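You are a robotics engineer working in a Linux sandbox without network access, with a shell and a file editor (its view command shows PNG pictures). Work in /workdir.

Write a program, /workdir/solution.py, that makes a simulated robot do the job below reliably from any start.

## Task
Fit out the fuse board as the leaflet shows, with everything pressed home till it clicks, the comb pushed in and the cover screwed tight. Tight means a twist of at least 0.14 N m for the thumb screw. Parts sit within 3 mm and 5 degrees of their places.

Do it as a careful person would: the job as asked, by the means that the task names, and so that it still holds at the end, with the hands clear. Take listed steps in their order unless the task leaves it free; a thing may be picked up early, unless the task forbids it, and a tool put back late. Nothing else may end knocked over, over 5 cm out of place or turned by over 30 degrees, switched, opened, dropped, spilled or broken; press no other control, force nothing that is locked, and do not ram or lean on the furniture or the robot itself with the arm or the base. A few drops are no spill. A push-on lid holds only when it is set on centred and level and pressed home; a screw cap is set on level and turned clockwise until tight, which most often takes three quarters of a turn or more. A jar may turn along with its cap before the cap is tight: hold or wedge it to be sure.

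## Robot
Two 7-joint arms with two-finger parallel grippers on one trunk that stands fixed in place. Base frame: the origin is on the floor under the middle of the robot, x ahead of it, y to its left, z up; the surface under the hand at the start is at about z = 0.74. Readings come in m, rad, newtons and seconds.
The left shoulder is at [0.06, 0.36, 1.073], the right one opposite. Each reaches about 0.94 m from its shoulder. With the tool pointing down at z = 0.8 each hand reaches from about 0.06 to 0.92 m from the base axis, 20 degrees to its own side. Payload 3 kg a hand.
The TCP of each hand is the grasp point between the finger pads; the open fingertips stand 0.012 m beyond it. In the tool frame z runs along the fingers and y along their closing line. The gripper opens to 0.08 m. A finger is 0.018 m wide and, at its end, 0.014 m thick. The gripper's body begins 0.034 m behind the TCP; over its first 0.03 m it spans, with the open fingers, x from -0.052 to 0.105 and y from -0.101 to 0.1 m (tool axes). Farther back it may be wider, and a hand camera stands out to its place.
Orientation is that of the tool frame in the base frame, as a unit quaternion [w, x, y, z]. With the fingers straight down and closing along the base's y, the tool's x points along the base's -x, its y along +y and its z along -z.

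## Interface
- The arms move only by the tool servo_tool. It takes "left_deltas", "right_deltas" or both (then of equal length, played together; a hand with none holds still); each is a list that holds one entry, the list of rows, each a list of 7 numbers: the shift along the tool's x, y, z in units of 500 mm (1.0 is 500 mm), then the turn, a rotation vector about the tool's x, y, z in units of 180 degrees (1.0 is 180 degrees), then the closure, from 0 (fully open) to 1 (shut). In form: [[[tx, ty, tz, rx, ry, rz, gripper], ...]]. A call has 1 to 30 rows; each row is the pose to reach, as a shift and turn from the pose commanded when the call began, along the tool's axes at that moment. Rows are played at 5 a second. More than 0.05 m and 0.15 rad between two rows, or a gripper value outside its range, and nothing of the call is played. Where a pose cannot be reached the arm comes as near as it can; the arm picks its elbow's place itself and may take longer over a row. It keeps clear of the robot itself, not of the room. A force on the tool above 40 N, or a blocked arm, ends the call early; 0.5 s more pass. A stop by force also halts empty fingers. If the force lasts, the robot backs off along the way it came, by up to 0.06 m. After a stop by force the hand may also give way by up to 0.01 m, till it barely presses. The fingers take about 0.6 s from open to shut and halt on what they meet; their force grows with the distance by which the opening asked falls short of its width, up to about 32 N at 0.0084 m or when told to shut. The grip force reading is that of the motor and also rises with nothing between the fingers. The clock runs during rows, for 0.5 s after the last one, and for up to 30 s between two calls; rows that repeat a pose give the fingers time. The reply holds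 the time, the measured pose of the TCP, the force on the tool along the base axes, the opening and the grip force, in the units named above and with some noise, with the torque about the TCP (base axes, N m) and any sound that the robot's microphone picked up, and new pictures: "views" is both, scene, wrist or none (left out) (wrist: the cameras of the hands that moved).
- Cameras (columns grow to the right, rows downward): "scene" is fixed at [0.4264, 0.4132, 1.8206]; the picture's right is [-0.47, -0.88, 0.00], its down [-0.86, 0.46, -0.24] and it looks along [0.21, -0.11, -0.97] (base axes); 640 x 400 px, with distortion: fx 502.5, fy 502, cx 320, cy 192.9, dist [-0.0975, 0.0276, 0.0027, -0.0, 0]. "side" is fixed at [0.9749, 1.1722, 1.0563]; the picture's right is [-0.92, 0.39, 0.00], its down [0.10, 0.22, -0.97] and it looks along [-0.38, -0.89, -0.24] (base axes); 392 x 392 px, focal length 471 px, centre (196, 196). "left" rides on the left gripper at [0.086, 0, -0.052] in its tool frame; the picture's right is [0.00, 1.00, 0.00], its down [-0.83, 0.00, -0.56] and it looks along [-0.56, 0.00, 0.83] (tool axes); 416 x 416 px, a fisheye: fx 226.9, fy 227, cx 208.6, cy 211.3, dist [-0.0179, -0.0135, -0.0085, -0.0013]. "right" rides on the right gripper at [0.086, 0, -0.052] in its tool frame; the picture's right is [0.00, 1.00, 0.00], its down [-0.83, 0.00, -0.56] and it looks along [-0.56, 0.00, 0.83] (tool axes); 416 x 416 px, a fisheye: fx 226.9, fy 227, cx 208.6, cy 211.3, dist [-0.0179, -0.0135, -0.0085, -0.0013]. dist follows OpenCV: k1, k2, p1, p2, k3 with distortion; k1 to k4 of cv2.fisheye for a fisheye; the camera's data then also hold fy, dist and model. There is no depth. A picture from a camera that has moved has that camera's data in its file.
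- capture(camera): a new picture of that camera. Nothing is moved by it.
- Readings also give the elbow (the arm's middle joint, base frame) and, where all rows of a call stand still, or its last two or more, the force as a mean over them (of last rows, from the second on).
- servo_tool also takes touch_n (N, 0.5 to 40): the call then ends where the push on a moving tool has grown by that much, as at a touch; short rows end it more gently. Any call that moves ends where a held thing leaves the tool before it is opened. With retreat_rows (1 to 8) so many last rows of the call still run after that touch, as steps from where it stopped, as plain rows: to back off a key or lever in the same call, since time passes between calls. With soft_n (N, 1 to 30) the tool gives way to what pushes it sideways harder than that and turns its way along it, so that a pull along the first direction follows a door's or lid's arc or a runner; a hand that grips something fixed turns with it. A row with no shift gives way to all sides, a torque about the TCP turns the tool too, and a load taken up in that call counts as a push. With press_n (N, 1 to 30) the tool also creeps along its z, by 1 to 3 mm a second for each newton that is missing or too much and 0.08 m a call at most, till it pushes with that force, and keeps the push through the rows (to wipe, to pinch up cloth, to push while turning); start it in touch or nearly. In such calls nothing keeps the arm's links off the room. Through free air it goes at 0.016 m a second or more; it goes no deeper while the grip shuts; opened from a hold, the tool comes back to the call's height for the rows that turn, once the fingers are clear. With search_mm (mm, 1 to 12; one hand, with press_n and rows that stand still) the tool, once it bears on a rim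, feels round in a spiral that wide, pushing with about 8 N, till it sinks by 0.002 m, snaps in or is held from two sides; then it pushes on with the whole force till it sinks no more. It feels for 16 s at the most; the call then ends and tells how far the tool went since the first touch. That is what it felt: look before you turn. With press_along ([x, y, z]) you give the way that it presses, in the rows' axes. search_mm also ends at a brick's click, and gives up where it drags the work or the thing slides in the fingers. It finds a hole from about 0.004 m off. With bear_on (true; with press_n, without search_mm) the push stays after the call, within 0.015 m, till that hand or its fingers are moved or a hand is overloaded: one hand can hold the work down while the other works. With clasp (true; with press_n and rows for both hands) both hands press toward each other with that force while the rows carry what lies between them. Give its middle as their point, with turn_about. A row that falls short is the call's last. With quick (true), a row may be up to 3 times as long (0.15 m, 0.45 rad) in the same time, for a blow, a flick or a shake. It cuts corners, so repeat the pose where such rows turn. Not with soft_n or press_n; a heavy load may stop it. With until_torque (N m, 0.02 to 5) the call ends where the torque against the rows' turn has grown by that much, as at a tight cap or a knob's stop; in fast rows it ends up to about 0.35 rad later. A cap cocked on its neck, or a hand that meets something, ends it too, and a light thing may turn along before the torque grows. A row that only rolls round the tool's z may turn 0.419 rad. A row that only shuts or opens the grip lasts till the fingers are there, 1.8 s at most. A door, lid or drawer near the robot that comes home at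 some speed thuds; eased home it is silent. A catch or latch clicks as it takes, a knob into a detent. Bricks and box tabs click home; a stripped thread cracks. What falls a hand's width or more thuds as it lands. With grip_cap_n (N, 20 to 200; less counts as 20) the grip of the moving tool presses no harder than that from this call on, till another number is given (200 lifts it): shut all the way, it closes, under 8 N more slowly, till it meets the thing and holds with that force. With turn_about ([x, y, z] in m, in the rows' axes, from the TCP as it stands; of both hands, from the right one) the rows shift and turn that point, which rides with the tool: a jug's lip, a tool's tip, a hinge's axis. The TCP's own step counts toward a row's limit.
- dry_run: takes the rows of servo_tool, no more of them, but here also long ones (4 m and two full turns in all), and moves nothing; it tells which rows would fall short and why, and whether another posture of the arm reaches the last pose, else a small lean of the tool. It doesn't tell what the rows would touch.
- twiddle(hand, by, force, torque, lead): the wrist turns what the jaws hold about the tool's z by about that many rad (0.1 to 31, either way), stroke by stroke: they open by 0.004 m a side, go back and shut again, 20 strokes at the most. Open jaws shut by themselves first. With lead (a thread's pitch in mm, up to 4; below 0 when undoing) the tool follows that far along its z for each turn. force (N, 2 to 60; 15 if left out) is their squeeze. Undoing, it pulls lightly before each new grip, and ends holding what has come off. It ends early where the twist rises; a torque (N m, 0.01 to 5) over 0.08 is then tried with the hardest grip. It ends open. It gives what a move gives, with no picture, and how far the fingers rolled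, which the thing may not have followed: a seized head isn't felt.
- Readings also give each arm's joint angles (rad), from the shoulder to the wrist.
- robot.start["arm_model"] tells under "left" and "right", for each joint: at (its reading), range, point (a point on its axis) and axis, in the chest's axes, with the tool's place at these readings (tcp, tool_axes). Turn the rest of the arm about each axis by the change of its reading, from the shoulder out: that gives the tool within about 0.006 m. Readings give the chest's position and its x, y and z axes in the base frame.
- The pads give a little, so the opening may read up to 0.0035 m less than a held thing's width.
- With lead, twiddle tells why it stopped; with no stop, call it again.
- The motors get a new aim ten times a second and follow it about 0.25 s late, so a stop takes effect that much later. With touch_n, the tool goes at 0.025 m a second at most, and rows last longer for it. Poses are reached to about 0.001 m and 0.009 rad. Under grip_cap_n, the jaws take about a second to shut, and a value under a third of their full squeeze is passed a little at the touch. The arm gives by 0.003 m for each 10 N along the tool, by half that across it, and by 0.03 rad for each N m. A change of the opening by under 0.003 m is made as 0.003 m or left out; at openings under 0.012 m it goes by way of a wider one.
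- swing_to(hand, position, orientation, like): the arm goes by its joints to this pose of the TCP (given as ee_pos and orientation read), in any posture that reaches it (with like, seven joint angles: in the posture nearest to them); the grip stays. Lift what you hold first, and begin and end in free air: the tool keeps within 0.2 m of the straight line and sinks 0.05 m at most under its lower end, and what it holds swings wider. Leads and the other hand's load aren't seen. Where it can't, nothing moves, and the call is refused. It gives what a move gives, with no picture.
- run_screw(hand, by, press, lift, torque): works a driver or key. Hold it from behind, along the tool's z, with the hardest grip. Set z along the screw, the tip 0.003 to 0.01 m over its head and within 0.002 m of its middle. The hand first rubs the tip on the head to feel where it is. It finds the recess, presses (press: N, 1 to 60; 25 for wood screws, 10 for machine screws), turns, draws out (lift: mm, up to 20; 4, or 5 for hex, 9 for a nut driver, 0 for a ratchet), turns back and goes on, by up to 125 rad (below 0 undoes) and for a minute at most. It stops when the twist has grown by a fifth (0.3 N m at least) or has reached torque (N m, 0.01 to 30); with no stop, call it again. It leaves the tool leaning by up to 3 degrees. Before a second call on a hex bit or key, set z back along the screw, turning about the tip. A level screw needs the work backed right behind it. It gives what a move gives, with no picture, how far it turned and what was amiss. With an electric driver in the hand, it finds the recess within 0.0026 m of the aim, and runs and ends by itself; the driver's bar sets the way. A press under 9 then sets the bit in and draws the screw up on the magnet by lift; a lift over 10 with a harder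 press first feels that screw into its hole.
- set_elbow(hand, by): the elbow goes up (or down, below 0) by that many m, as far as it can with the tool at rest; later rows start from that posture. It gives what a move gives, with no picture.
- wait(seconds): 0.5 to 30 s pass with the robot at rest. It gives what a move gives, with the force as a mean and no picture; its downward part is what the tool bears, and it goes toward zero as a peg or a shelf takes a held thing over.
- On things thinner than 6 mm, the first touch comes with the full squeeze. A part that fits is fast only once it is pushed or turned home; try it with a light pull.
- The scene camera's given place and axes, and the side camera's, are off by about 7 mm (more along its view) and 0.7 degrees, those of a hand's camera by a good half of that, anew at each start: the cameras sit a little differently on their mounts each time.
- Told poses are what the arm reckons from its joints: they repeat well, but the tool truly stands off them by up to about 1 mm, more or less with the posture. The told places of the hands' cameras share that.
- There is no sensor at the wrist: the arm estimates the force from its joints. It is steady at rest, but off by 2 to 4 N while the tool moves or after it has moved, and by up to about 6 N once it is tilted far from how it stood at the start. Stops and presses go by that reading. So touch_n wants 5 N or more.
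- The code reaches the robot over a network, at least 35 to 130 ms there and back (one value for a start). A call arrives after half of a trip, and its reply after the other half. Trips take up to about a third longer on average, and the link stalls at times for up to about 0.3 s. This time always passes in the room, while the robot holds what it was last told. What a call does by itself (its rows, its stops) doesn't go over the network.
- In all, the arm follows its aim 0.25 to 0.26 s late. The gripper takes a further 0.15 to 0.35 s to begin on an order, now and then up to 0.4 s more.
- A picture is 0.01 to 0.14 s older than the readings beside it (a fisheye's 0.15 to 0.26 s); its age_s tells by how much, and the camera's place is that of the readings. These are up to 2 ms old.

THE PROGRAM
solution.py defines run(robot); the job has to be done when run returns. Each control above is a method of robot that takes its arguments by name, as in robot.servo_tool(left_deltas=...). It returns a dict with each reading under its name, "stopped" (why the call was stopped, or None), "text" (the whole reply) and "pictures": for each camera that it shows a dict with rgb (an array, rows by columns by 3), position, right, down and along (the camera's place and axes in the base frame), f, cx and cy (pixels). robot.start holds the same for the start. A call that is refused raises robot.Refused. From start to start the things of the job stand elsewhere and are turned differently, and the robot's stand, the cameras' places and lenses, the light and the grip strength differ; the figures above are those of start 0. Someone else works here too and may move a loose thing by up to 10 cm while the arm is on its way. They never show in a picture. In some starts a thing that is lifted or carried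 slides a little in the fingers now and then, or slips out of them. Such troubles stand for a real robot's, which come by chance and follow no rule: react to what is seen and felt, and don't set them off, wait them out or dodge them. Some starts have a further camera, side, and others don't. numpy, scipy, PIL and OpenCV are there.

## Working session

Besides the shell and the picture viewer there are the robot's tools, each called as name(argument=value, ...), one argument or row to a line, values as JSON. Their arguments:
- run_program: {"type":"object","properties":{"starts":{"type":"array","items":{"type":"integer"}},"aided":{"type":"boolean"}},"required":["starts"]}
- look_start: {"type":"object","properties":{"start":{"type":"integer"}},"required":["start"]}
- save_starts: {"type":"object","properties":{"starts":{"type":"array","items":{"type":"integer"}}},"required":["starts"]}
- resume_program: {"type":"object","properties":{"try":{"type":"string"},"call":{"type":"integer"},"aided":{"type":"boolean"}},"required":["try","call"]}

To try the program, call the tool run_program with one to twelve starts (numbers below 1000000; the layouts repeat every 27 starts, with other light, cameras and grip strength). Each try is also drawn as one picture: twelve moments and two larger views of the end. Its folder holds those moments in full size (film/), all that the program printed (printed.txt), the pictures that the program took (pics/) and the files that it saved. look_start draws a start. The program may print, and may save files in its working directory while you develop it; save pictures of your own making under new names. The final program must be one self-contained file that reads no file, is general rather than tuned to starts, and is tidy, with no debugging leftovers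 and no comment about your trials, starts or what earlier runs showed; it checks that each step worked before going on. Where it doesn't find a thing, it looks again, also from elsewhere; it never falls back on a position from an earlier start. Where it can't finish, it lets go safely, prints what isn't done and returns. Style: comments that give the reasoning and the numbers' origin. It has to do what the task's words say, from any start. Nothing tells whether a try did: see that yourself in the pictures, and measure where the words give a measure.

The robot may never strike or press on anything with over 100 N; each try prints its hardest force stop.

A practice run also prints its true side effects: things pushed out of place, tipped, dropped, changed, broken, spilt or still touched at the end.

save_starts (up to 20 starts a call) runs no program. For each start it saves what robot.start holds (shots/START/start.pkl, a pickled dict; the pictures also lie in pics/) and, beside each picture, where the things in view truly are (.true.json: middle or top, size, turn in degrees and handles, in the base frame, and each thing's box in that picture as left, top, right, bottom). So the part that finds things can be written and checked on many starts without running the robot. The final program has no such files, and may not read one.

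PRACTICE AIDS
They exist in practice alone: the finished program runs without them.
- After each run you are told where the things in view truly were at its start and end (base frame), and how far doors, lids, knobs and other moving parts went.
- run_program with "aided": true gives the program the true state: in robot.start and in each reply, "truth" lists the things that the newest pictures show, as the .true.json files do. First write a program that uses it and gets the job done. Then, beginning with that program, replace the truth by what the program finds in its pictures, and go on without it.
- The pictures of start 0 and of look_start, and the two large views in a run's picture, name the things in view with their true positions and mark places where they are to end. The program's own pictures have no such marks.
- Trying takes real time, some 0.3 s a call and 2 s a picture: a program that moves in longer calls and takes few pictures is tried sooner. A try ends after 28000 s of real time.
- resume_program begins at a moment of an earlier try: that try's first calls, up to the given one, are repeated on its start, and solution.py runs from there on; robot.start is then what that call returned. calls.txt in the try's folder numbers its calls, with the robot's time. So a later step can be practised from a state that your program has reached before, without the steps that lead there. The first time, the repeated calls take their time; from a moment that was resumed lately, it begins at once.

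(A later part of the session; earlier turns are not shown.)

```bash
cd /workdir && cat src/60* src/65* 
```

```text
# --------------------------------------------------------------------------------------
# The arms.
# --------------------------------------------------------------------------------------

DOWN = spin(y=np.pi)  # the tool with its fingers straight down and its camera toward -x


class Setback(Exception):
    """A step did not go as planned. The job looks again and carries on from what it sees."""


class NoWay(Setback):
    """A pose cannot be reached, and the arm has not moved."""


class Arm:
    def __init__(self, robot, side):
        self.robot, self.side = robot, side
        model = robot.start["arm_model"][side]
        chest = pose(robot.start["chest position"], np.transpose(robot.start["chest axes"]))
        self.points = apply(chest, model["point"])
        self.axes = unit(np.array(model["axis"]) @ chest[:3, :3].T)
        self.zero = np.array(model["at"])
        self.limits = np.transpose(model["range"])
        self.zero_pose = chest @ pose(model["tcp"], np.transpose(model["tool_axes"]))
        self.closure = 0.0
        self.clicked = False  # a part has snapped in, and has not popped out again
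        self.read(robot.start)

    def read(self, reply):
        def reading(name):
            return np.array(reply[f"{self.side}_{name}"])

        self.pose = pose(reading("ee_pos"), Rotation.from_quat(np.roll(reading("orientation"), -1)).as_matrix())
        self.joints, self.opening = reading("joint angles"), float(reading("opening"))
        for sound in re.findall("snap|pop", " ".join(re.findall("heard:.*", reply["text"]))):
            self.clicked = sound == "snap"
        return reply["stopped"]

    def forward(self, joints):
        """The tool's pose, and a point and the direction of each joint's axis."""
        T, points, axes = np.eye(4), [], []
        turns = Rotation.from_rotvec(self.axes * (joints - self.zero)[:, None]).as_matrix()
        for point, axis, turn in zip(self.points, self.axes, turns):
            points.append(apply(T, point))
            axes.append(T[:3, :3] @ axis)
            T = T @ pose(point - turn @ point, turn)
        return T @ self.zero_pose, np.array(points), np.array(axes)

    def posture(self, goal):
        """Joint angles for this pose with the elbow up, or None if a joint nears its limit."""
        reach = goal[:2, 3] - self.points[0, :2]
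        bearing = np.arctan2(reach[1], reach[0])
        sense = self.axes[0, 2]
        upright = Rotation.align_vectors([-UP], [goal[:3, 2]])[0].as_matrix() @ goal[:3, :3]
        middle = self.limits[:, 6].mean()
        roll = middle + wrap(sense * (bearing - heading(pose(turn=upright) @ DOWN)) - middle)
        joints = np.array([sense * bearing, 0.3, 0, 2.0, 0, 0.85, roll])
        for _ in range(25):
            T, points, axes = self.forward(joints)
            error = np.r_[goal[:3, 3] - T[:3, 3], 0.3 * turn_of(goal @ inverse(T))]
            if abs(error).max() < 0.3 * MM:
                inside = (joints > self.limits[0] + 0.08) & (joints < self.limits[1] - 0.08)
                # Below 0.55 rad the elbow is nearly stretched, and the arm loses its reach.
                return joints if inside.all() and joints[3] > 0.55 else None
            rates = np.c_[np.cross(axes, T[:3, 3] - points), 0.3 * axes].T * (1, 1, 0.3, 1, 1, 1, 1)
            step = rates.T @ np.linalg.solve(rates @ rates.T + 1e-4 * np.eye(6), error) * (1, 1, 0.3, 1, 1, 1, 1)
            joints = joints + step / max(1, abs(step).max() / 0.4)
        return None

    def play(self, poses, **options):
        """Sends poses as rows, and returns why they stopped early, if they did.

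        The rows count from the measured pose, which takes out any sag.
        """
        steps = [inverse(self.pose) @ T for T in poses]
        rows = [[*(D[:3, 3] / 0.5).tolist(), *(turn_of(D) / np.pi).tolist(), self.closure] for D in steps]
        stopped = self.read(self.robot.servo_tool(**{f"{self.side}_deltas": [rows]}, **options))
        if stopped and "left the tool" in stopped:
            self.grip(0)  # gives the fingers the time to show that they are empty
            raise Setback("the part has slipped out of the fingers")
        return stopped

    def follow(self, poses, stride=0.04, **options):
        """Goes through the poses in straight lines, `stride` a row. Returns why it stopped early."""
        rows, last = [], self.pose
        for T in poses:
            turn = turn_of(T @ inverse(last))
            count = int(max(np.linalg.norm(T[:3, 3] - last[:3, 3]) / stride, np.linalg.norm(turn) / 0.13)) + 1
            for share in np.arange(1, count + 1) / count:
                rows.append(pose(last[:3, 3] + share * (T[:3, 3] - last[:3, 3]), (spin(*turn * share) @ last)[:3, :3]))
            last = T
        # The last pose is repeated so that the arm is at rest for readings and pictures. Calls
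        # are kept to 20 rows: a row's turn, at most 0.13 rad each, cannot pass half a circle.
        rows.append(last)
        for first in range(0, len(rows), 20):
            stopped = self.play(rows[first:first + 20], **options)
            if stopped:
                return stopped
        return None

    def move(self, *poses, stride=0.04, **options):
        """A move through free air, which has to arrive."""
        stopped = self.follow(poses, stride, **options)
        distance, angle = apart(self.pose, poses[-1])
        if stopped or distance > 6 * MM or angle > 4 * DEG:
            raise Setback(stopped or f"the {self.side} arm fell short")

    def set_opening(self, opening):
        """The fingers go to this opening during the next move."""
        self.closure = float(np.clip(1 - opening / 0.08, 0, 1))

    def grip(self, opening):
        self.set_opening(opening)
        self.play([self.pose] * 2)

    def press(self, force):
        """Pushes down that hard, and gives way sideways so that the work is not dragged along."""
        self.play([self.pose] * 8, press_n=force, press_along=(-self.pose[2, :3]).tolist(), soft_n=2)

    def feel_round(self, width):
        """Feels for the opening that a part bears beside, in a spiral of that many millimetres."""
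        self.play([self.pose] * 2, press_n=8, press_along=(-self.pose[2, :3]).tolist(), search_mm=width)

    def twiddle(self, by, torque, pitch):
        """Turns a knob. Returns how far, and whether it came to a stop at that torque."""
        reply = self.robot.twiddle(hand=self.side, by=by, torque=torque, lead=pitch)
        stopped = self.read(reply)
        self.set_opening(self.opening)
        return reply["fingers rolled"], "rose to the torque" in (stopped or "")

    def route(self, goal, joints):
        """Poses on the straight line to the goal, turned the way that the joints can follow."""
        count = int(max(apart(self.pose, goal)[0] / 0.039, abs(joints - self.joints).max() / 0.11)) + 1
        return [pose(self.pose[:3, 3] + share * (goal[:3, 3] - self.pose[:3, 3]),
                     self.forward(self.joints + share * (joints - self.joints))[0][:3, :3])
                for share in np.arange(1, count) / count] + [goal]


# --------------------------------------------------------------------------------------
# The parts: where they go, and where they can be held.
# --------------------------------------------------------------------------------------

# Points all over a finger's pad, in the tool frame.
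PAD = np.array([(x, 0, z) for x in np.linspace(-7.5, 7.5, 6) for z in np.linspace(-6.5, 10.5, 9)]) * MM
HALF_TURNS = [spin(), spin(z=np.pi), spin(y=np.pi), spin(x=np.pi)]
ON_END = [spin(y=side * np.pi / 2) for side in SIDES]
ON_SIDE = [spin(x=side * np.pi / 2) for side in SIDES]


def shift_mm(x=0.0, y=0.0, z=0.0):
    return shift(x * MM, y * MM, z * MM)


def tipped(angle, edge):
    """Tips a part toward the box's front by this many degrees, about its foot's edge at this y."""
    return shift_mm(y=edge) @ spin(x=angle * DEG) @ shift_mm(y=-edge)


class Faces:
    """Two opposite faces of a part, across an axis: those of a block, given in millimetres."""

    def __init__(self, axis, *extents, turn=0.0, cost=0.0):
        self.low, self.high = np.transpose(extents) * MM
        self.frame, self.cost = spin(z=turn), cost
        self.closing = self.frame[:3, axis]
        self.width = self.high[axis] - self.low[axis]
        middle, half = (self.low + self.high) / 2, (self.high - self.low) / 2
        # Places for the TCP: dense near the borders, where the depth of the grip is decided.
        outward = [np.r_[0, h / 3, h * 0.6, h + np.array([-8, -5, -2, 1, 3.5, 6.5]) * MM].clip(0) for h in half]
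        offsets = [np.unique(np.round(np.r_[-d, d] / (0.5 * MM))) * 0.5 * MM for d in outward]
        offsets[axis] = [0]
        self.points = apply(self.frame, middle + np.array(list(itertools.product(*offsets))))

    def contact(self, axes):
        """For a tool with these axes at each of the places: the share of its pad on the faces."""
        points = (self.points[:, None] + PAD @ axes.T) @ self.frame[:3, :3]
        return ((points > self.low) & (points < self.high)).all(2).mean(1)


class Thing:
    loose = False  # whether it may be taken out of the way
    lies = FACES[:1]  # the ways in which it can lie on a flat top

    def __init__(self, name, shape):
        self.name, self.shape = name, shape
        self.pose = None  # in the base frame; None while it is not known
        self.near = None  # where to look for it first
        self.not_at = []  # places where it was looked for in vain

    def middle(self):
        return apply(self.pose, self.shape.middle)

    def lose(self, why):
        """Forgets the pose, and gives the Setback to raise."""
        self.near, self.pose, self.not_at = self.middle(), None, []
        return Setback(f"the {self.name} {why}")


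class Part(Thing):
    """A thing to be fitted. `seat` is its place in the box; lengths here are in millimetres."""

    loose = True
    lies = FACES
    turns = HALF_TURNS[:1]  # about its middle, that leave it the same
    keyed = True  # whether its turn about the vertical matters
    clicks = True
    resting = 0, 0, 1.5  # from its seat, where it stays when it is put in but not yet pushed home
    leeway = 2.5, 2.5, 2.5  # around the way from there to the seat
    entries = [(0, spin())]  # cost and pose, counted from there, where it may be let go
    poise = 5  # that high above, it is still clear of all that it could catch on
    aside = 0  # it comes down that far to the right, clear of its neighbour
    rests = [(0, spin())]  # ways to set it down on the bench, with the number of regrips still to come

    def __init__(self, name, kind, shape, box, seat, faces):
        super().__init__(name, shape)
        self.kind, self.box, self.seat, self.faces = kind, box, shift_mm(*seat), faces
        middle = shift(z=shape.middle[2])
        self.twins = [middle @ turn @ inverse(middle) for turn in self.turns]
        self.home = False

    def place(self):
        """Where it rests in the box, in the base frame."""
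        return self.box.pose @ self.seat @ shift_mm(*self.resting)

    def offset(self):
        """The part's pose in the frame of its seat, for the twin that fits best."""
        T = inverse(self.box.pose @ self.seat) @ self.pose
        return max((T @ twin for twin in self.twins), key=np.trace)

    def is_in_place(self):
        offset, half = self.offset(), np.array(self.resting) / 2
        straight = np.linalg.norm(turn_of(offset)[:3 if self.keyed else 2]) < 5 * DEG
        return straight and (abs(offset[:3, 3] / MM - half) < abs(half) + self.leeway).all()

    def join_box(self):
        """The part is home: from now on it is a piece of the box, and helps to measure it."""
        box = self.box
        box.shape = Shape(box.shape.solids + [shifted(s, self.seat[:3, 3]) for s in self.shape.solids], 4)
        self.home, self.pose, self.near = True, None, None


# `thumb` is how the fingertips press a part: the height, the tool's turn, and the opening.

class Bar(Part):
    turns = HALF_TURNS[:2]
    thumb = 22.5, 90, 36
    # Upright, the hand's body often meets the leaflet. A bar that is let go tipped by less
    # than 28 degrees falls back onto its foot.
    entries = [(angle / 7, tipped(angle, -6)) for angle in (0, 6, 11, 16, 20)]
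    rests = Part.rests + [(1, T) for T in ON_END] + [(2, T) for T in ON_SIDE]

    def __init__(self, name, colour, box, x):
        faces = [Faces(1, span(0, 85), span(0, 12), (0, 15)), Faces(2, span(0, 80), span(0, 8.2), (0, 22.5))]
        super().__init__(name, name, bar_shape(colour), box, (x, 66, 4), faces)


class Plate(Part):
    turns = HALF_TURNS
    clicks = False
    resting, leeway = (0, 0, 0), (2.5, 2.5, 12)
    thumb = 25.5, 90, 16
    poise = 28
    # Held by its ends, it goes in until the fingertips are just above the wall.
    entries = [(height / 20, shift_mm(z=height)) for height in (0.5, 8, 11, 14)]
    rests = Part.rests + [(0.1, spin(x=side * 13 * DEG)) for side in SIDES] + [(1, ON_END[0]), (1, ON_END[1])]

    def __init__(self, name, box, x):
        faces = [Faces(axis, span(0, 64), span(0, 11), (0, 25.5)) for axis in range(3)]
        super().__init__(name, "plate", plate_shape(), box, (x, 93.5, 8.5), faces)


class Breaker(Part):
    thumb = 49.3, 0, 51
    poise, aside = 7.5, 3
    rests = Part.rests + [(1, T) for T in ON_END + ON_SIDE]

    def __init__(self, name, colour, box, first, ways=1):
        xs = span(0, ways * PITCH - 0.35)
        faces = [Faces(1, xs, span(0, 44.85), (49.3, 67.4)), Faces(0, xs, span(0, 82), (5.5, 49.3), cost=1),
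                 Faces(0, xs, span(0, 44.85), (30, 67.4), cost=1)]
        faces += [Faces(2, xs, span(side * 31.7, 18.6), (0, 49.3), cost=1) for side in SIDES]
        seat = way(first + (ways - 1) / 2), 0, 5.8
        super().__init__(name, (colour, ways), breaker_shape(colour, ways), box, seat, faces)


class Comb(Part):
    turns = HALF_TURNS[::2]
    lies = FACES + [spin(x=-35 * DEG), spin(x=-145 * DEG)]  # the last two: on the tips of its pins
    clicks = False
    # It is laid on the ribs where a finger still fits between its spine and the breakers.
    resting = 0, -22.5, 0
    entries = [(angle / 10, shift_mm(z=0.3) @ tipped(angle, -10.1)) for angle in (5, 10, 15)]
    rests = Part.rests + [(1, T) for T in ON_END]

    def __init__(self, box):
        faces = [Faces(axis, span(0, 123.5), (-10.1, -2.4), (0, 16)) for axis in (1, 2)]
        super().__init__("comb", "comb", comb_shape(), box, (way(7), -38.6, 25.4), faces)


class Cover(Part):
    lies = FACES[:1]
    clicks = False
    resting, poise = (0, 0, 0), 33

    def __init__(self, box):
        faces = [Faces(0, span(side * 118.85, 11.7), span(0, 42), (31, 47)) for side in SIDES]
        super().__init__("cover", "cover", cover_shape(), box, (0, 0, 33.5), faces)


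class Plug(Part):
    turns = HALF_TURNS[:2]
    thumb = 17, 0, 10
    resting, poise, aside = (0, 0, 1), 7, 3
    # Tipped by less than 45 degrees, it falls onto the nearest face.
    rests = [(regrips + abs(tip) / 100, spin(y=(turn + tip) * DEG))
             for regrips, turn in ((0, 0), (1, 90), (1, -90)) for tip in (0, -25, 25)]

    def __init__(self, name, box, number):
        xs = span(0, 17.1)
        faces = [Faces(1, xs, span(0, 44.5), (7, 17)), Faces(1, xs, span(0, 51.6), (0, 17), cost=1),
                 Faces(0, xs, span(0, 44.5), (0, 17), cost=0.5), Faces(2, xs, span(0, 44.5), (0, 17))]
        super().__init__(name, "plug", plug_shape(), box, (way(number), 0, 59.5), faces)


class Screw(Part):
    turns = [spin(z=k * np.pi / 3) for k in range(6)]
    lies = FACES[:2] + [spin(x=69 * DEG)]  # the last one: on its tip and the knob's rim
    keyed = clicks = False
    resting, poise = (0, 0, 4.2), 14  # on the start of its thread, which is six turns of 0.7 mm long
    rests = [(abs(angle - 69) / 100, spin(x=angle * DEG) @ turn) for turn in turns for angle in (45, 69, 112)]

    def __init__(self, name, box, corner):
        faces = [Faces(0, span(0, 19.6), span(0, 14), (20, 31.2), turn=k * np.pi / 6) for k in range(6)]
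        super().__init__(name, "screw", screw_shape(), box, (*corner, 49.4), faces)


def leaflet_order(box):
    """The parts in the order of the leaflet's ten steps."""
    singles = enumerate(("yellow", "blue", "grey", "grey", "red", "green"), 5)
    return [Bar("neutral bar", "blue", box, -52), Bar("earth bar", "green", box, 52),
            Plate("left entry plate", box, -50), Plate("right entry plate", box, 50),
            Breaker("main switch", "red", box, 1, 2), Breaker("residual current switch", "blue", box, 3, 2),
            *(Breaker(f"{colour} breaker {number}", colour, box, number) for number, colour in singles),
            Comb(box), Cover(box),
            *(Plug(f"blanking plug {number}", box, number) for number in (11, 12)),
            *(Screw(f"thumb screw {number}", box, corner) for number, corner in enumerate(CORNERS, 1))]
```

```bash
cd /workdir && cat src/70* src/75*
```

```text
# --------------------------------------------------------------------------------------
# What is known about the bench, and how the left hand gets about in it and looks at it.
# --------------------------------------------------------------------------------------

CRUISE = BENCH + 95 * MM  # nothing but the leaflet stands higher than 82 mm
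# Merits: a thing in plain view has 1.2 to 1.6 at its true pose, one in shade or before its own
# colour 0.7 and more, and a wrong pose under 0.5.
SURE, FOUND = 1.15, 0.6
GRIPPED = (0.01, 0.0003, 0.01, 0.01, 0.2, 0.01)  # a held part can only slide and turn between the pads
LEVELS = 20  # voxels of 4 mm, up to the top of the full box


class Scene:
    def __init__(self, robot):
        self.robot = robot
        self.arm, self.helper = Arm(robot, "left"), Arm(robot, "right")
        self.camera = Camera(robot.start["pictures"]["left"])
        self.box, self.leaflet = Thing("box", box_shape()), Thing("leaflet", leaflet_shape())
        self.rack = Thing("rack", rack_shape())
        self.parts = leaflet_order(self.box)
        self.bench = None
        self.held = None  # the part in the hand
        self.in_hand = None  # and its pose in the tool frame
        self.chance = np.random.default_rng(0)  # so that a second look comes from other sides

    def known(self, *without):
        return [t for t in (self.box, self.leaflet, self.rack, *self.parts)
                if t.pose is not None and t is not self.held and t not in without]

    def solids(self, *without):
        return [(t.shape, t.pose) for t in self.known(*without)]

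    def missing(self):
        return [p for p in self.parts if p.pose is None and not p.home]

    # Getting about

    def body(self, tool):
        """The hand, and what it holds, as (shape, pose)."""
        hand = hand_shape(round(self.arm.opening / MM)), tool
        return [hand] + ([(self.held.shape, tool @ self.in_hand)] if self.held else [])

    def above(self, tool, level=CRUISE):
        """The tool raised or lowered so that all that moves with it is just above this level."""
        return shift(z=level - min(apply(T, s.corners)[:, 2].min() for s, T in self.body(tool))) @ tool

    def is_free(self, tool, relief):
        return all(relief.headroom(shape, T[:3, :3], T[None, :3, 3])[0] > 2 * MM for shape, T in self.body(tool))

    def rise(self, level=CRUISE):
        goal = self.above(self.arm.pose, level)
        if goal[2, 3] > self.arm.pose[2, 3] + 3 * MM:
            self.arm.follow([goal], stride=0.02)

    def travel(self, goal):
        """Goes to a pose above the things, bending the way round the leaflet where needed."""
        arm = self.arm
        joints = arm.posture(goal)
        wide, narrow = (Relief(self.solids(), gap) for gap in (12 * MM, 1 * MM))
        if joints is None or not self.is_free(goal, narrow):
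            raise NoWay("a pose is out of reach")
        route = arm.route(goal, joints)
        route = [max(T, self.above(T), key=lambda X: X[2, 3]) for T in route[:-1]] + [goal]
        bulge = np.sqrt(np.sin(np.pi * np.arange(1, len(route) + 1) / len(route)).clip(0))
        away = -self.leaflet.pose[:3, 1] if self.leaflet.pose is not None else UP
        for relief, detour in itertools.product((wide, narrow), (0, 0.03, 0.06, 0.1, 0.15)):
            way = [shift(*(share * detour * away)) @ T for share, T in zip(bulge, route)]
            if all(self.is_free(T, relief) for T in way[:-1]):
                return arm.move(*way)
        raise NoWay("there is no free way")

    def descend(self, goal, force=8):
        """Goes to a pose among the things, feeling its way. Returns how far it stayed short."""
        stopped = self.arm.follow([goal], touch_n=force)
        if stopped and "changed by as much" not in stopped:
            raise Setback(stopped)
        return np.linalg.norm(goal[:3, 3] - self.arm.pose[:3, 3])

    # Looking

    def look(self):
        """A picture from where the hand is. It also shows whether a held part has slid."""
        picture = self.robot.capture(camera="left")["pictures"]["left"]
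        hand = [(hand_shape(round(self.arm.opening / MM), False), self.arm.pose)]
        if self.held:
            self.check_hold(View(self.camera, picture, hand))
        return View(self.camera, picture, hand + self.body(self.arm.pose)[1:])

    def look_from(self, tools, count=99):
        """Pictures from so many of the poses as can be reached."""
        views = []
        for tool in tools:
            if len(views) < count:
                with contextlib.suppress(NoWay):
                    self.travel(max(tool, self.above(tool), key=lambda T: T[2, 3]))
                    views.append(self.look())
        return views

    def viewpoint(self, point, height, turn):
        """A tool pose above a point, drawn in to where the arm is at ease."""
        shoulder = self.arm.points[0, :2]
        bearing = np.arctan2(*(point[:2] - shoulder)[::-1])
        radius = np.clip(np.linalg.norm(point[:2] - shoulder), 0.37, 0.76)
        return shift(*shoulder, BENCH + height) @ spin(z=bearing) @ shift(x=radius) @ spin(z=turn) @ DOWN

    def overview(self, turn):
        """Pictures of all that the left arm can reach, from above the leaflet's top."""
        stops = (0.45, 30), (0.7, 22), (0.7, 0), (0.45, 0), (0.45, -30), (0.45, -55), (0.7, -45), (0.7, -22)
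        points = [self.arm.points[0] + spin(z=bearing * DEG)[:3, 0] * radius for radius, bearing in stops]
        return self.look_from([self.viewpoint(point, 0.34, turn) for point in points])

    def look_round(self, point):
        """Pictures of a place from four sides; from higher up where the leaflet is in the way."""
        views = []
        for turn in (np.array([-135, -45, 45, 135]) + self.chance.uniform(-10, 10, 4)) * DEG:
            # The camera looks ahead of the fingers, so the hand stands back a little.
            views += self.look_from([self.viewpoint(point, height, turn) @ shift(x=back) for height, back in
                                     ((0.16, 0.04), (0.16, 0), (0.24, 0.04), (0.24, 0), (0.34, 0))], 1)
        return views

    def look_at_box(self):
        """Measures the box from over each end, as the hand stands when it holds the cover."""
        stops = (100, 90), (-100, 90), (0, 0), (0, 180)
        self.measure(self.box, self.look_from(
            [self.box.pose @ shift_mm(x, -10, 130) @ spin(z=turn * DEG) @ DOWN for x, turn in stops], 2))

    def measure(self, thing, views):
        """Refines a thing's pose by new pictures. If they do not show it there, it is lost."""
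        search = Search(views, self.solids(thing))
        merit, T = search.relocate(thing.shape, thing.pose)
        note("measure", thing.name, merit=merit, edges=search.edge_support(thing.shape, T), moved=mm(inverse(thing.pose) @ T))
        snap(views, thing.shape, T, self.solids(thing))
        # The box fills the picture, so its colours fit even when it has been moved: edges decide.
        if merit < FOUND or thing is self.box and search.edge_support(thing.shape, T) < 0.3:
            raise thing.lose("is not where it was")
        thing.pose = T

    def check_hold(self, view):
        """Finds the held part between the fingers. If it has slid, the step has to be thought over."""
        shape, tool = self.held.shape, self.arm.pose
        search = Search([view], self.solids())
        expected = tool @ self.in_hand

        def settle(T):
            T = fit(shape, T, [view], search.known, GRIPPED, tool)
            return search.merit(shape, T), T

        # It keeps its place unless another one fits clearly better.
        merit, T = settle(expected)
        turns = (0,) if search.edge_support(shape, T) > 0.45 else (0, -35, 35, -70, 70)
        slid = [settle(search.polish(shape, tool @ spin(y=turn * DEG) @ self.in_hand, [2, 4, 0], tool)) for turn in turns]
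        merit, T = max([(merit + 0.12, T)] + slid, key=lambda found: found[0])
        (before, _, shown), (after, _, _) = (view.find(apply(inverse(view.pose) @ X, shape.points)) for X in (expected, T))
        drift = np.median(np.linalg.norm(after - before, axis=1)[shown]) if shown.any() else 0
        note("hold", self.held.name, merit=merit, edges=search.edge_support(shape, T), drift=drift, moved=mm(inverse(tool) @ T @ inverse(self.in_hand)))
        snap([view], shape, T, search.known)
        # One picture tells the distance of a small part only to 3 mm, and its turn to 3 degrees,
        # which is 3 pixels at its edges: under that, the pose from before the grip is the better one.
        if drift > 3 or isinstance(self.held, Cover):
            self.in_hand = inverse(tool) @ T
        if drift > 3:
            raise Setback(f"the {self.held.name} has slid in the fingers")

    # Finding

    def on_bench(self, points):
        return self.bench.margin(points) > 0

    def survey(self):
        """Finds the box, calibrates the camera on it, and then finds everything else."""
        box, leaflet = self.box, self.leaflet
        # Both hands go up above the leaflet, and the right one out of the way to its own side.
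        for arm in (self.helper, self.arm):
            arm.move(shift(z=BENCH + 0.35 - arm.pose[2, 3]) @ arm.pose)
        self.helper.move(shift(*self.helper.points[0, :2], BENCH + 0.35) @ shift(0.3, -0.1) @ DOWN)
        self.camera.error, views = np.eye(4), []
        for turn in (0, 90 * DEG, -60 * DEG):
            box.pose = leaflet.pose = None
            views += self.overview(turn)
            balance(self.camera, views)
            search = Search(views)
            search.set_region(np.array([0.7, 0.3]), 0.55, 0.27, 12 * MM)
            merits = []
            for thing in (box, leaflet):
                merit, thing.pose = search.find(thing.shape, thing.lies, lambda points: points[..., 0] > 0)
                search.explain(thing.shape, thing.pose)
                merits.append(merit)
            note("survey", merits=np.round(merits, 2).tolist())
            if min(merits) > FOUND:
                break
        else:
            raise Setback("the box or the leaflet was not found")

        # x, y, z in the box's frame, the tool's turn, and its lean about its x and y.
        stops = ((0, -60, 340, 90, 0, 0), (0, -10, 170, 90, 0, 0), (0, -20, 130, 170, 0, 0), (0, -20, 130, 10, 0, 0),
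                 (0, -30, 135, 90, 25, 0), (0, -30, 135, 90, -25, 0), (0, -60, 130, 90, 0, 25), (0, 0, 130, 90, 0, -20))
        close = self.look_from([box.pose @ shift_mm(x, y, z) @ spin(z=turn * DEG) @ DOWN @ spin(x=a * DEG, y=b * DEG)
                                for x, y, z, turn, a, b in stops])
        box.pose = calibrate(self.camera, box.shape, box.pose, close, self.solids(box))
        self.measure(box, close)
        search = Search(views + close, self.solids(leaflet))
        leaflet.pose = search.refine(leaflet.shape, leaflet.pose, LYING)
        search.explain(leaflet.shape, leaflet.pose)
        self.bench = Bench(search, box.pose)
        self.find_standing(search)
        self.bench = Bench(search, box.pose)

    def find_standing(self, search):
        """Finds the parts that stand on the bench; large ones first, as they could hide small ones."""
        def order(part):
            return isinstance(part, Plug), part.shape.mark == PAINT["grey"], -np.prod(part.shape.high - part.shape.low)

        search.set_region(self.box.middle(), 0.52, 0.085, 4 * MM)
        merit, T = search.find(rack_shape(RACK_HOLES), FACES[:1], self.on_bench)
        note("found rack", merit=merit, at=mm(T))
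        # These pictures are from far off, and each find is looked at again before it is gripped.
        if merit > FOUND / 2:
            self.rack.pose = T
            search.explain(rack_shape(RACK_HOLES), T)
            for screw, x in zip((p for p in self.parts if isinstance(p, Screw)), RACK_HOLES):
                screw.pose = T @ shift_mm(x, 0, 6)
        for part in sorted((p for p in self.parts if not isinstance(p, Screw)), key=order):
            merit, T = search.find(part.shape, FACES[:1], self.on_bench)
            note("found", part.name, merit=merit, at=mm(T))
            if merit > FOUND / 2:
                part.pose = T
                search.explain(part.shape, T)

    def seek(self, search, thing, point):
        """The merit and the pose of a thing that may have fallen anyhow near this point."""
        shape = thing.shape
        search.set_region(point, 0.22, 0.15, max(4 * MM, shape.radius / 20))
        found = [search.find(shape, thing.lies, self.on_bench)]
        if thing.loose:
            # It may also lie on something, or lean against it.
            levels = round(LEVELS * 4 * MM / search.step)
            if found[0][0] < SURE:
                found.append(search.find(shape, thing.lies, self.on_bench, levels))
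            merit, T = max(found, key=lambda f: f[0])
            if merit < SURE:
                search.set_region(apply(T, shape.middle), shape.radius + 0.04, 0.15, search.step)
                found.append(search.find(shape, slants(), self.on_bench, levels))
            T = search.refine(shape, max(found, key=lambda f: f[0])[1], LOOSE)
            found.append((search.merit(shape, T), T))
            # Flat on the bench is the likeliest, and is measured best.
            found[0] = found[0][0] + 0.08, found[0][1]
        note("seek", thing.name, found=[(round(m, 2), mm(T).tolist()) for m, T in found])
        return max(found, key=lambda f: f[0])

    def review(self, point):
        """Looks round a point, checks the known things there, and seeks those that are missing."""
        views = self.look_round(point)
        keep(self, views, point)
        search = Search(views, [(self.leaflet.shape, self.leaflet.pose)])
        for things in ([self.box], [p for p in self.parts if not p.home and p is not self.held]):
            for thing in things:
                if thing.pose is not None and search.shows(thing.shape, thing.pose):
                    merit, thing.pose = search.relocate(thing.shape, thing.pose)
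                    note("review", thing.name, merit=merit)
                    if merit < FOUND:
                        thing.lose("has been moved")
            for thing in things:
                if thing.pose is not None:
                    search.explain(thing.shape, thing.pose)
            for thing in things:
                if thing.pose is None and thing.near is not None and np.linalg.norm((thing.near - point)[:2]) < 0.25:
                    merit, T = self.seek(search, thing, point)
                    snap(views, thing.shape, T, search.known, 4)
                    if merit > FOUND:
                        thing.pose, thing.near = T, None
                        search.explain(thing.shape, T)

    def find_again(self, thing):
        """Looks for a thing where it was last, and then all over the bench."""
        def untried(points):
            return np.all([self.on_bench(points)] + [np.linalg.norm(points[..., :2] - place[:2], axis=-1) > 0.08
                                                     for place in thing.not_at], 0)

        last = thing.near
        if last is not None:
            self.review(last)
        if thing.pose is None:
            search = Search(self.overview(self.chance.uniform(-1.5, 1.5)), self.solids())
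            search.set_region(self.bench.points.mean(0), 0.55, 0.1, max(4 * MM, thing.shape.radius / 20))
            levels = 3 if isinstance(thing, Screw) else 1  # it may stand in the rack
            thing.near = apply(search.find(thing.shape, thing.lies, untried, levels)[1], thing.shape.middle)
            thing.not_at.append(thing.near)
            self.review(thing.near)
        if thing.pose is None:
            thing.near = last
            raise Setback(f"the {thing.name} was not found")


# --------------------------------------------------------------------------------------
# Choosing grips. Costs are in one currency: 1 is about as bad as leaning the tool by 25 degrees.
# --------------------------------------------------------------------------------------

LEANS = np.array([0, -10, 10, -20, 20, -32, 32, -45, 45, -58, 58]) * DEG
REGRIP = 4  # the cost of setting a part down on its way, to take it another way round
BLOCKER = 5  # the cost of first taking another part out of the way
PLAYS = (7 * MM, 0), (4 * MM, 0.3), (2.5 * MM, 0.8)  # between an open finger and its part, with the cost
LET_GO = 2.5 * MM  # each finger's way when it lets go
TIGHT = 1 * MM  # the hand is placed to within that

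Hold = collections.namedtuple("Hold", "cost grasp width opening blocker")  # grasp: the tool in the part's frame


def lean_cost(axes):
    """For a tool with these axes: upright is best, and the fingers have to close sideways."""
    lean = np.arccos(np.clip(-axes[..., 2, 2], -1, 1))
    return np.where((lean < 60 * DEG) & (abs(axes[..., 2, 1]) < 0.6), (lean / (30 * DEG)) ** 2 + 0.5 * lean, np.inf)


def reach_cost(scene, tool):
    """For the arm's posture at this pose and on the way down to it."""
    postures = [scene.arm.posture(T) for T in (tool, scene.above(tool))]
    if any(joints is None for joints in postures):
        return np.inf
    # The forearm and the wrist, about 65 mm in radius, have to stay clear of the things too.
    elbow, _, wrist, flange = scene.arm.forward(postures[0])[1][3:]
    links = np.r_[np.linspace(elbow, wrist, 8), [flange]]
    leaflet = scene.leaflet.shape.distances(apply(inverse(scene.leaflet.pose), links))
    if links[:, 2].min() < BENCH + 0.15 or leaflet.min() < 0.065:
        return np.inf
    return 4 * max(0, 0.8 - min(joints[3] for joints in postures))


class Room:
    """The room for the hand among some things. The loose ones, but for one, could be taken away."""

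    def __init__(self, things, but=None, tight=TIGHT):
        self.tight = tight
        self.loose = [t for t in things if t.loose and t is not but]
        self.levels = [(Relief([(t.shape, t.pose) for t in some], gap), cost) for some, gap, cost in (
            ([t for t in things if t is not but], 3.5 * MM, 1), (things, tight, BLOCKER),
            ([t for t in things if t not in self.loose], tight, np.inf))]

    def costs(self, opening, axes, places):
        hand = hand_shape(round(opening / MM))
        costs = np.zeros(len(places))
        for relief, cost in self.levels:
            open_ = np.flatnonzero(costs > 0) if cost > BLOCKER else np.arange(len(places))
            costs[open_[relief.headroom(hand, axes, places[open_]) < self.tight]] = cost
        return costs

    def cost(self, opening, tool):
        return self.costs(opening, tool[:3, :3], tool[None, :3, 3])[0]

    def blocker(self, opening, tool):
        """The loose thing that is most in the way of the hand at this pose, if any."""
        if self.cost(opening, tool) < BLOCKER:
            return None
        hand = hand_shape(round(opening / MM))
        return min(self.loose, key=lambda t: Relief([(t.shape, t.pose)], TIGHT).headroom(
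            hand, tool[:3, :3], tool[None, :3, 3])[0])


def approaches(part):
    """Per direction of the tool: its axes, the part's width, and places with their costs.

    Firm, central and upright grips cost least.
    """
    up = part.pose[2, :3]
    for faces in part.faces:
        down = unit((faces.closing @ up) * faces.closing - up)
        lever = np.linalg.norm(np.cross(faces.points - part.shape.middle, up), axis=1)
        for side, lean in itertools.product(SIDES, LEANS):
            closing = side * faces.closing
            axes = np.c_[np.cross(closing, down), closing, down] @ spin(y=lean)[:3, :3]
            cost = faces.cost + lean_cost(part.pose[:3, :3] @ axes)
            if np.isfinite(cost):
                contact = faces.contact(axes)
                costs = cost + (lever - lever.min()) / (15 * MM) + 3 * (1 - np.sqrt(contact))
                if contact.max() > 0.15:
                    yield axes, faces.width, faces.points[contact > 0.15], costs[contact > 0.15]


def seats(part):
    """(cost, pose) of each way in which the part may be let go at its place."""
    return [(cost, part.place() @ entry @ twin) for cost, entry in part.entries for twin in part.twins]


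def free_spots(scene, part, start):
    """Two places on the bare bench: well clear of all things, easy to reach, and near the start."""
    bench, radius = scene.bench, part.shape.radius
    free = Relief(scene.solids(part), bench.STEP).at(bench.points) == 0
    clear = ndimage.distance_transform_edt(free.reshape(bench.SIZE, -1)).ravel() * bench.STEP
    reach = np.linalg.norm(bench.points[:, :2] - scene.arm.points[0, :2], axis=1)
    # A leaning hand needs about 0.13 m around the part. The leaflet hides what is behind it.
    worth = (np.minimum(clear, max(0.13, radius + 0.02)) + 2 * np.minimum(bench.room, radius + 0.03)
             - 0.7 * np.maximum(abs(reach - 0.58) - 0.1, 0) - 0.06 * np.linalg.norm(bench.points - start, axis=1)
             - (apply(inverse(scene.leaflet.pose), bench.points)[:, 1] > -0.1))
    first = bench.points[worth.argmax()]
    return first, bench.points[np.where(np.linalg.norm(bench.points - first, axis=1) > 0.1, worth, -9).argmax()]


def on_spot(shape, spot, turn):
    """The pose of a shape that is turned this way and touches the bench, with its middle over the spot."""
    T = pose(spot, turn[:3, :3]) @ shift(*-shape.middle)
    return shift(z=BENCH - apply(T, shape.corners)[:, 2].min()) @ T


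def stopovers(scene, part, start):
    """(cost, pose) of each way in which the part may be set down on the bench."""
    return [(REGRIP * (1 + regrips) + 0.5 * k, on_spot(part.shape, spot, spin(z=bearing + yaw * DEG) @ rest))
            for k, spot in enumerate(free_spots(scene, part, start))
            for bearing in [np.arctan2(*(spot - scene.arm.points[0])[1::-1])]
            for yaw in (0, 90, 180, 270) for regrips, rest in part.rests]


def plan(scene, part, targets):
    """The best Hold to bring a part to one of several (cost, pose), or None."""
    ways = list(approaches(part))
    here, there = Room(scene.known(), part), Room(scene.known(part))

    @functools.cache
    def pick(i):
        """Per place of a direction: its cost with the room around it, and the best opening."""
        axes, width, points, costs = ways[i]
        if reach_cost(scene, part.pose @ pose(points[costs.argmin()], axes)) == np.inf:
            return costs + np.inf, None
        where = part.pose[:3, :3] @ axes, apply(part.pose, points)
        openings = np.minimum([width + 2 * play for play, _ in PLAYS], 0.08)
        room = np.array([here.costs(opening, *where) + extra for opening, (_, extra) in zip(openings, PLAYS)])
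        # On their way to the faces, the fingers may not meet anything either.
        return costs + np.maximum(room.min(0), here.costs(width + 4 * MM, *where)), openings[room.argmin(0)]

    best, chosen = np.inf, None
    extras, turns = np.array([extra for extra, _ in targets]), np.array([T[:3, :3] for _, T in targets])
    bounds = np.array([costs.min() + extras + lean_cost(turns @ axes) for axes, _, _, costs in ways])
    for i, k in zip(*np.unravel_index(bounds.argsort(None), (len(ways), len(targets)))):
        least = bounds[i, k]
        if least >= best - 0.2:
            break
        (axes, width, points, plain), (costs, openings), T = ways[i], pick(i), targets[k][1]
        costs = costs + least - plain.min()
        hopeful = np.flatnonzero(costs < best)
        if len(hopeful):
            costs = costs[hopeful] + there.costs(width + 2 * LET_GO, T[:3, :3] @ axes, apply(T, points[hopeful]))
            j = hopeful[costs.argmin()]
            grasp = pose(points[j], axes)
            if costs.min() < best:
                cost = costs.min() + reach_cost(scene, part.pose @ grasp) + reach_cost(scene, T @ grasp)
                if cost < best:
                    best, chosen = cost, (grasp, width, openings[j], T)
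    if chosen is None:
        return None
    grasp, width, opening, T = chosen
    return Hold(best, grasp, width, opening, here.blocker(opening, part.pose @ grasp)
                or here.blocker(width + 4 * MM, part.pose @ grasp) or there.blocker(width + 2 * LET_GO, T @ grasp))
```

```bash
cd /workdir && cat src/80*
```

```text
# --------------------------------------------------------------------------------------
# The job. Each step starts from what is known now, so a setback only costs a few more steps.
# --------------------------------------------------------------------------------------

STEPS = 30  # for one part, before the job is given up; three are enough when all goes well
PUSH = 30  # N; the task says that push fits take up to about 25
TORQUE = 0.2  # N m; tight is 0.14, and the arm's estimate is good to about 0.04
THREAD_PITCH = 0.7  # mm
EMPTY = 1.5 * MM  # an opening under that holds nothing: the thinnest thing is a pin of 2.6 mm


class Job(Scene):
    def __init__(self, robot):
        super().__init__(robot)
        self.stalls = 0  # how often the part has not gone in since it was last gripped

    def work(self):
        for part in self.parts:
            for _ in range(STEPS):
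                if not part.home:
                    self.attempt(self.step, part)
            if not part.home:
                return
            note("HOME", part.name, save=self)

    def attempt(self, step, *arguments):
        """Brings the hand back above the things, notes what it still holds, and takes a step."""
        try:
            if self.held and self.arm.opening < EMPTY:
                self.held.pose = self.arm.pose @ self.in_hand
                self.held.lose("has slipped out")
                self.held = None
            self.rise()
            step(*arguments)
        except (Setback, self.robot.Refused) as setback:
            print(f"Setback: {setback}")

    def step(self, part):
        if self.bench is None:
            self.survey()
        elif self.box.pose is None:
            self.find_again(self.box)
        elif self.held:
            self.deliver(self.held is part and self.stalls < 2)
        elif part.pose is None:
            self.find_again(part)
        elif lost := [p for p in self.missing() if p.near is not None]:
            # Where it lies, it could be in the way. If it does not show now, its turn will come.
            self.review(lost[0].near)
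            lost[0].near = None
        elif isinstance(part, Screw) and self.turning_room(self.box.pose) < 8 * MM:
            self.slide_box()
        elif part.is_in_place() and self.stalls < 2:
            self.finish(part)
        else:
            self.fetch(part)

    def stand_clear(self):
        """Sets down what the hand may still hold, and takes it well away from the work."""
        for _ in range(4):
            if self.held:
                self.attempt(self.deliver, False)
        self.attempt(self.rise, BENCH + 0.3)

    # Fetching

    def fetch(self, part):
        """Picks up the part or, where another one is in the way, that one."""
        others = [p for p in self.known(part) if p.loose]
        strays = [p for p in others if (abs(apply(inverse(self.box.pose), p.middle())[:2]) < (0.13, 0.095)).all()]
        if strays:
            mover = strays[0]
            hold = plan(self, mover, stopovers(self, mover, mover.middle()))
        else:
            mover, hold = part, self.easiest([part] + [p for p in others if p.kind == part.kind])
        for _ in range(3):
            if hold and hold.blocker:
                mover = hold.blocker
                hold = plan(self, mover, stopovers(self, mover, mover.middle()))
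        note("plan", mover.name, hold=hold and (round(float(hold.cost), 1), mm(hold.grasp), round(hold.opening * 1e3), hold.blocker and hold.blocker.name))
        if hold is None or hold.blocker:
            raise mover.lose("cannot be gripped where it seems to be")
        if isinstance(mover, Cover):
            self.look_at_box()  # the cover will hide it
        self.pick(mover, hold)

    def easiest(self, alike):
        """Of parts that are alike, the first one swaps with the easiest. Returns its Hold."""
        part, holds = alike[0], []
        for other in alike:
            hold = plan(self, other, seats(part))
            if hold is None or hold.cost > REGRIP:
                hold = plan(self, other, seats(part) + stopovers(self, other, other.middle()))
            holds.append(hold)
        costs = [hold.cost if hold else np.inf for hold in holds]
        other, hold = alike[np.argmin(costs)], holds[np.argmin(costs)]
        part.pose, other.pose = other.pose, part.pose
        return hold._replace(blocker=other) if hold and hold.blocker is part else hold

    def pick(self, part, hold):
        arm, views = self.arm, []
        arm.set_opening(hold.opening)
        self.travel(self.above(part.pose @ hold.grasp))
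        planned = part.pose
        for height in (25 * MM, 0):
            views.append(self.look())
            self.measure(part, views)
            if np.linalg.norm(apply(planned, part.shape.middle) - part.middle()) > 6 * MM:
                return  # too far off for the room that was planned with
            if self.descend(shift(z=height) @ part.pose @ hold.grasp) > 2.5 * MM:
                raise part.lose("is not as free as it seemed")
        arm.grip(0)
        note("gripped", opening=arm.opening * 1e3, width=hold.width * 1e3, off=mm(inverse(arm.pose) @ part.pose @ hold.grasp))
        # The pads give by about a millimetre.
        if abs(arm.opening + MM - hold.width) > 3 * MM:
            arm.grip(hold.opening)
            raise part.lose("did not come between the fingers")
        self.held, self.in_hand, self.stalls, arm.clicked = part, inverse(hold.grasp), 0, False

    # Delivering

    def deliver(self, into_box):
        """Takes the held part to its place or, if this grip does not allow that, to the bench."""
        part = self.held
        target = self.best_target(seats(part)) if into_box else None
        if target is not None:
            return self.insert(part, inverse(self.box.pose) @ target)
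        # As a last resort it is set down just as it hangs under the upright hand.
        start = self.arm.pose[:3, 3]
        anyhow = [(99, on_spot(part.shape, spot, self.viewpoint(spot, 0, 0) @ self.in_hand))
                  for spot in free_spots(self, part, start)]
        target = self.best_target(stopovers(self, part, start))
        self.set_down(part, anyhow[0][1] if target is None else target)

    def best_target(self, targets):
        """The cheapest of several (cost, pose) that the part can be brought to as it is held."""
        room = Room(self.known(), tight=0.3 * MM)
        best, chosen = np.inf, None
        for cost, T in targets:
            tool = T @ inverse(self.in_hand)
            cost += lean_cost(tool[:3, :3])
            if cost < best:
                crowding = room.cost(self.arm.opening + MM + 2 * LET_GO, tool)
                cost += np.inf if crowding >= BLOCKER else crowding + reach_cost(self, tool)
                if cost < best:
                    best, chosen = cost, T
        return chosen

    def let_go(self, T):
        """Opens the fingers a little. The part is expected to come to rest at this pose."""
        self.held.pose, self.held = T, None
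        self.arm.grip(self.arm.opening + MM + 2 * LET_GO)
        self.rise()

    def set_down(self, part, T):
        tool = T @ inverse(self.in_hand)
        self.travel(self.above(tool))
        self.look()
        self.descend(shift(z=-3 * MM) @ tool, 6)
        T = self.arm.pose @ self.in_hand
        note("set down", part.name, at=mm(T))
        # It tips over onto the face that is nearest to the bench.
        lie = max(part.lies, key=lambda lie: lie[2, :3] @ T[2, :3])
        tilt = Rotation.align_vectors([UP], [T[:3, :3] @ lie[2, :3]])[0].as_matrix()
        self.let_go(on_spot(part.shape, apply(T, part.shape.middle) * (1, 1, 0), pose(turn=tilt) @ T))
        self.stalls = 0
        if np.trace(tilt) < 2.99:
            part.lose("has tipped over")

    def insert(self, part, entry):
        """Lowers the held part to `entry`, a pose in the box's frame, and lets it go there."""
        arm, box = self.arm, self.box

        def foot(T):
            return apply(T, part.shape.corners)[:, 2].min()

        def tool(x, z):
            return box.pose @ shift(x, 0, z) @ entry @ inverse(self.in_hand)

        def proud():
            return foot(arm.pose @ self.in_hand) - foot(box.pose @ entry)

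        fall = foot(box.pose @ entry) - part.place()[2, 3]
        self.travel(self.above(tool(part.aside * MM, 0)))
        views = []
        for x in (part.aside * MM, 0):
            views.append(self.look())
            if not isinstance(part, Cover):
                self.measure(box, views)
            # On the step to the side it may meet its neighbour a little early, which is a good guide.
            if self.descend(tool(x, part.poise * MM - fall)) > 3 * MM:
                raise self.stall(part)
        self.descend(tool(0, 0 if fall > 2 * MM else -4 * MM), 6)
        note("lowered", proud=proud() * 1e3, entry=mm(inverse(part.seat) @ entry), at=mm(inverse(part.place()) @ arm.pose @ self.in_hand))
        if proud() > 2.5 * MM:
            self.look()
            arm.feel_round(2.5)
            note("felt", proud=proud() * 1e3, at=mm(inverse(part.place()) @ arm.pose @ self.in_hand))
            arm.press(2)
            if proud() > 2.5 * MM:
                raise self.stall(part)
        twin = max(part.twins, key=lambda twin: np.trace(inverse(part.seat) @ entry @ twin))
        if part.clicks and apart(entry @ twin, part.seat)[1] < DEG:
            self.click(part)
        if isinstance(part, Cover):
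            # Feeling round drags the box along; it now stands under the cover.
            box.pose = shift(*((arm.pose @ self.in_hand)[:3, 3] - part.place()[:3, 3]) * (1, 1, 0)) @ box.pose
        self.let_go(part.place() @ inverse(twin))

    def stall(self, part):
        """Counts a failure to go in. After the second one, the box is looked at from all sides."""
        self.stalls += 1
        if self.stalls > 1:
            self.box.lose("may not be as it seems")
        return Setback(f"the {part.name} did not go in")

    def click(self, part):
        """Presses on a part till it clicks; if it does not, it may be bearing on an edge."""
        arm = self.arm
        arm.press(PUSH)
        if part.clicks and not arm.clicked:
            arm.feel_round(2)
            arm.press(PUSH)
        note("pressed", clicked=arm.clicked)
        arm.press(2)

    # Pushing home

    def finish(self, part):
        if isinstance(part, Screw):
            self.tighten(part)
        elif isinstance(part, Comb):
            self.push_comb(part)
        elif isinstance(part, Cover):
            self.check_cover(part)
        elif not self.arm.clicked:
            self.press_home(part)
        part.join_box()
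        self.stalls, self.arm.clicked = 0, False

    def hover(self, tools, opening):
        """Goes above the best of several poses in the box's frame, and returns that one."""
        room = Room([self.leaflet], tight=0.3 * MM)
        costs = [room.cost(opening, self.box.pose @ T) + reach_cost(self, self.box.pose @ T) for T in tools]
        if min(costs) >= BLOCKER:
            raise NoWay("the hand has no room over the box")
        self.arm.set_opening(opening)
        self.travel(self.above(self.box.pose @ tools[np.argmin(costs)]))
        return tools[np.argmin(costs)]

    def confirm(self, part, T):
        """Looks whether the part is at this pose in the box, and measures both."""
        views = [self.look()]
        part.pose = self.box.pose @ T
        self.measure(self.box, views)
        part.pose = self.box.pose @ T
        self.measure(part, views)
        note("confirm", part.name, offset=mm(part.offset()))
        if not part.is_in_place():
            raise part.lose("is not in its place")

    def press_home(self, part):
        """Presses a part down with the fingertips."""
        arm, box = self.arm, self.box
        height, turn, opening = part.thumb
        T = inverse(box.pose) @ part.pose
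        # The fingertips stand 12 mm beyond the TCP.
        tool = self.hover([part.seat @ shift_mm(part.aside / 2, 0, height + 12) @ spin(z=(turn + half) * DEG) @ DOWN
                           for half in (0, 180)], opening * MM)
        self.confirm(part, T)
        self.descend(shift(z=-5 * MM) @ box.pose @ tool, 6)
        note("touch", tool=mm(inverse(box.pose @ tool) @ arm.pose))
        if arm.pose[2, 3] > (box.pose @ tool)[2, 3] - 3 * MM:
            self.click(part)
        proud = arm.pose[2, 3] - (box.pose @ tool)[2, 3]
        note("fingertips", proud=proud * 1e3)
        self.rise()
        # A part that has clicked unheard lies 1.5 mm lower than one that has not.
        if not arm.clicked and not -2 * MM < proud < (0.5 if part.clicks else 1.5) * MM:
            self.stalls += 1
            raise part.lose("did not go home")

    def push_comb(self, comb):
        """Slides the comb along the ribs till its pins are in the breakers."""
        box = self.box
        T = inverse(box.pose) @ comb.pose
        # One finger goes down behind the comb and the other outside the wall. The hand leans
        # back from the toggles; its finger's outer face is then 34 mm ahead of the TCP.
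        tool = self.hover([shift_mm(way(7), -111, 35) @ spin(x=10 * DEG) @ spin(z=half) @ DOWN for half in (0, np.pi)],
                          40 * MM)
        self.confirm(comb, T)
        if self.descend(box.pose @ tool) > 3 * MM:
            raise comb.lose("is in the finger's way")
        note("short", self.descend(box.pose @ shift_mm(y=29) @ tool) * 1e3)
        self.descend(box.pose @ shift_mm(y=23) @ tool)
        self.rise()
        self.confirm(comb, comb.seat)
        if comb.offset()[1, 3] < -1.5 * MM:
            raise Setback("the comb is not fully in")

    def check_cover(self, cover):
        """With the cover counted as a piece of the box, pictures from both ends have to fit it."""
        box, shape = self.box, self.box.shape
        cover.join_box()
        try:
            self.look_at_box()
        except Setback:
            cover.near = box.near
            raise
        finally:
            box.shape, cover.home = shape, False

    # The screws

    def turning_room(self, T):
        """With the box at this pose: the least room of a hand that turns over a corner of it.

        The hand's body sweeps a circle of 108 mm, 118 mm above the bench, that has to miss the
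        leaflet. Upright it reaches 0.8 m from the shoulder.
        """
        corners = apply(T, np.array([(x, y, 118) for x, y in CORNERS]) * MM)
        circle = np.array([spin(z=k * 10 * DEG)[:3, 0] for k in range(36)]) * 108 * MM
        swept = apply(inverse(self.leaflet.pose), (corners[:, None] + circle).reshape(-1, 3))
        reach = np.linalg.norm(corners[:, :2] - self.arm.points[0, :2], axis=1)
        return min(self.leaflet.shape.distances(swept).min(), 0.8 - reach.max())

    def slide_box(self):
        """Draws the box by the breakers' noses just far enough for the hand to turn the screws."""
        arm, box = self.arm, self.box
        others = Relief(self.solids(box), 3 * MM)
        steps = sorted((shift_mm(x, y) for x, y in itertools.product(range(-150, 151, 5), repeat=2)),
                       key=lambda T: np.linalg.norm(T[:2, 3]))
        rim = box.shape.corners[:8]
        step = next((T for T in steps if self.turning_room(T @ box.pose) > 18 * MM
                     and self.bench.margin(apply(T @ box.pose, rim)).min() > 0
                     and others.headroom(box.shape, box.pose[:3, :3], (T @ box.pose)[None, :3, 3])[0] > -MM), None)
        note("slide", step=None if step is None else mm(step), room=self.turning_room(box.pose) * 1e3)
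        if step is None:
            raise Setback("there is no room to turn the screws")
        tool = self.hover([shift_mm(z=78.5) @ spin(z=half) @ DOWN for half in (0, np.pi)], 56 * MM)
        self.measure(box, [self.look()])
        if self.descend(box.pose @ tool) > 2 * MM:
            raise box.lose("is not as free as it seemed")
        arm.grip(0)
        start = arm.pose
        try:
            self.descend(step @ start, 20)
        finally:
            box.pose = arm.pose @ inverse(start) @ box.pose
            box.pose = shift(*box.pose[:2, 3], BENCH) @ spin(z=heading(box.pose))
            arm.grip(56 * MM)
        self.rise()
        self.look_at_box()

    def tighten(self, screw):
        arm, box = self.arm, self.box
        T = inverse(box.pose) @ screw.pose
        # The pads take the knob's upper 8 mm and end 6 mm above the cover.
        tool = self.hover([screw.seat @ shift_mm(z=35) @ spin(z=turn * DEG) @ DOWN for turn in range(0, 360, 45)], 28 * MM)
        self.confirm(screw, T)
        if self.descend(box.pose @ shift(z=screw.offset()[2, 3] / 2) @ tool) > 2 * MM:
            raise screw.lose("is in the fingers' way")
        # A stop counts when the next call, too, stops before it has made a whole stroke.
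        stops, turned = 0, 0
        for _ in range(8):
            rolled, tight = arm.twiddle(25, TORQUE, THREAD_PITCH)
            stops, turned = stops + 1 if tight and (not stops or rolled < 2) else int(tight), turned + rolled
            if stops == 2:
                break
        self.rise()
        if stops < 2:
            raise screw.lose("turns without getting tight")
        # After fewer than its six turns it may have jammed: then the picture has to show it low.
        if turned < 5 * 2 * np.pi:
            self.confirm(screw, screw.seat)


def run(robot):
    job = Job(robot)
    job.work()
    job.stand_clear()
    left = [part.name for part in job.parts if not part.home]
    print("Not done: " + ", ".join(left) if left else "The fuse board is fitted out.")
```

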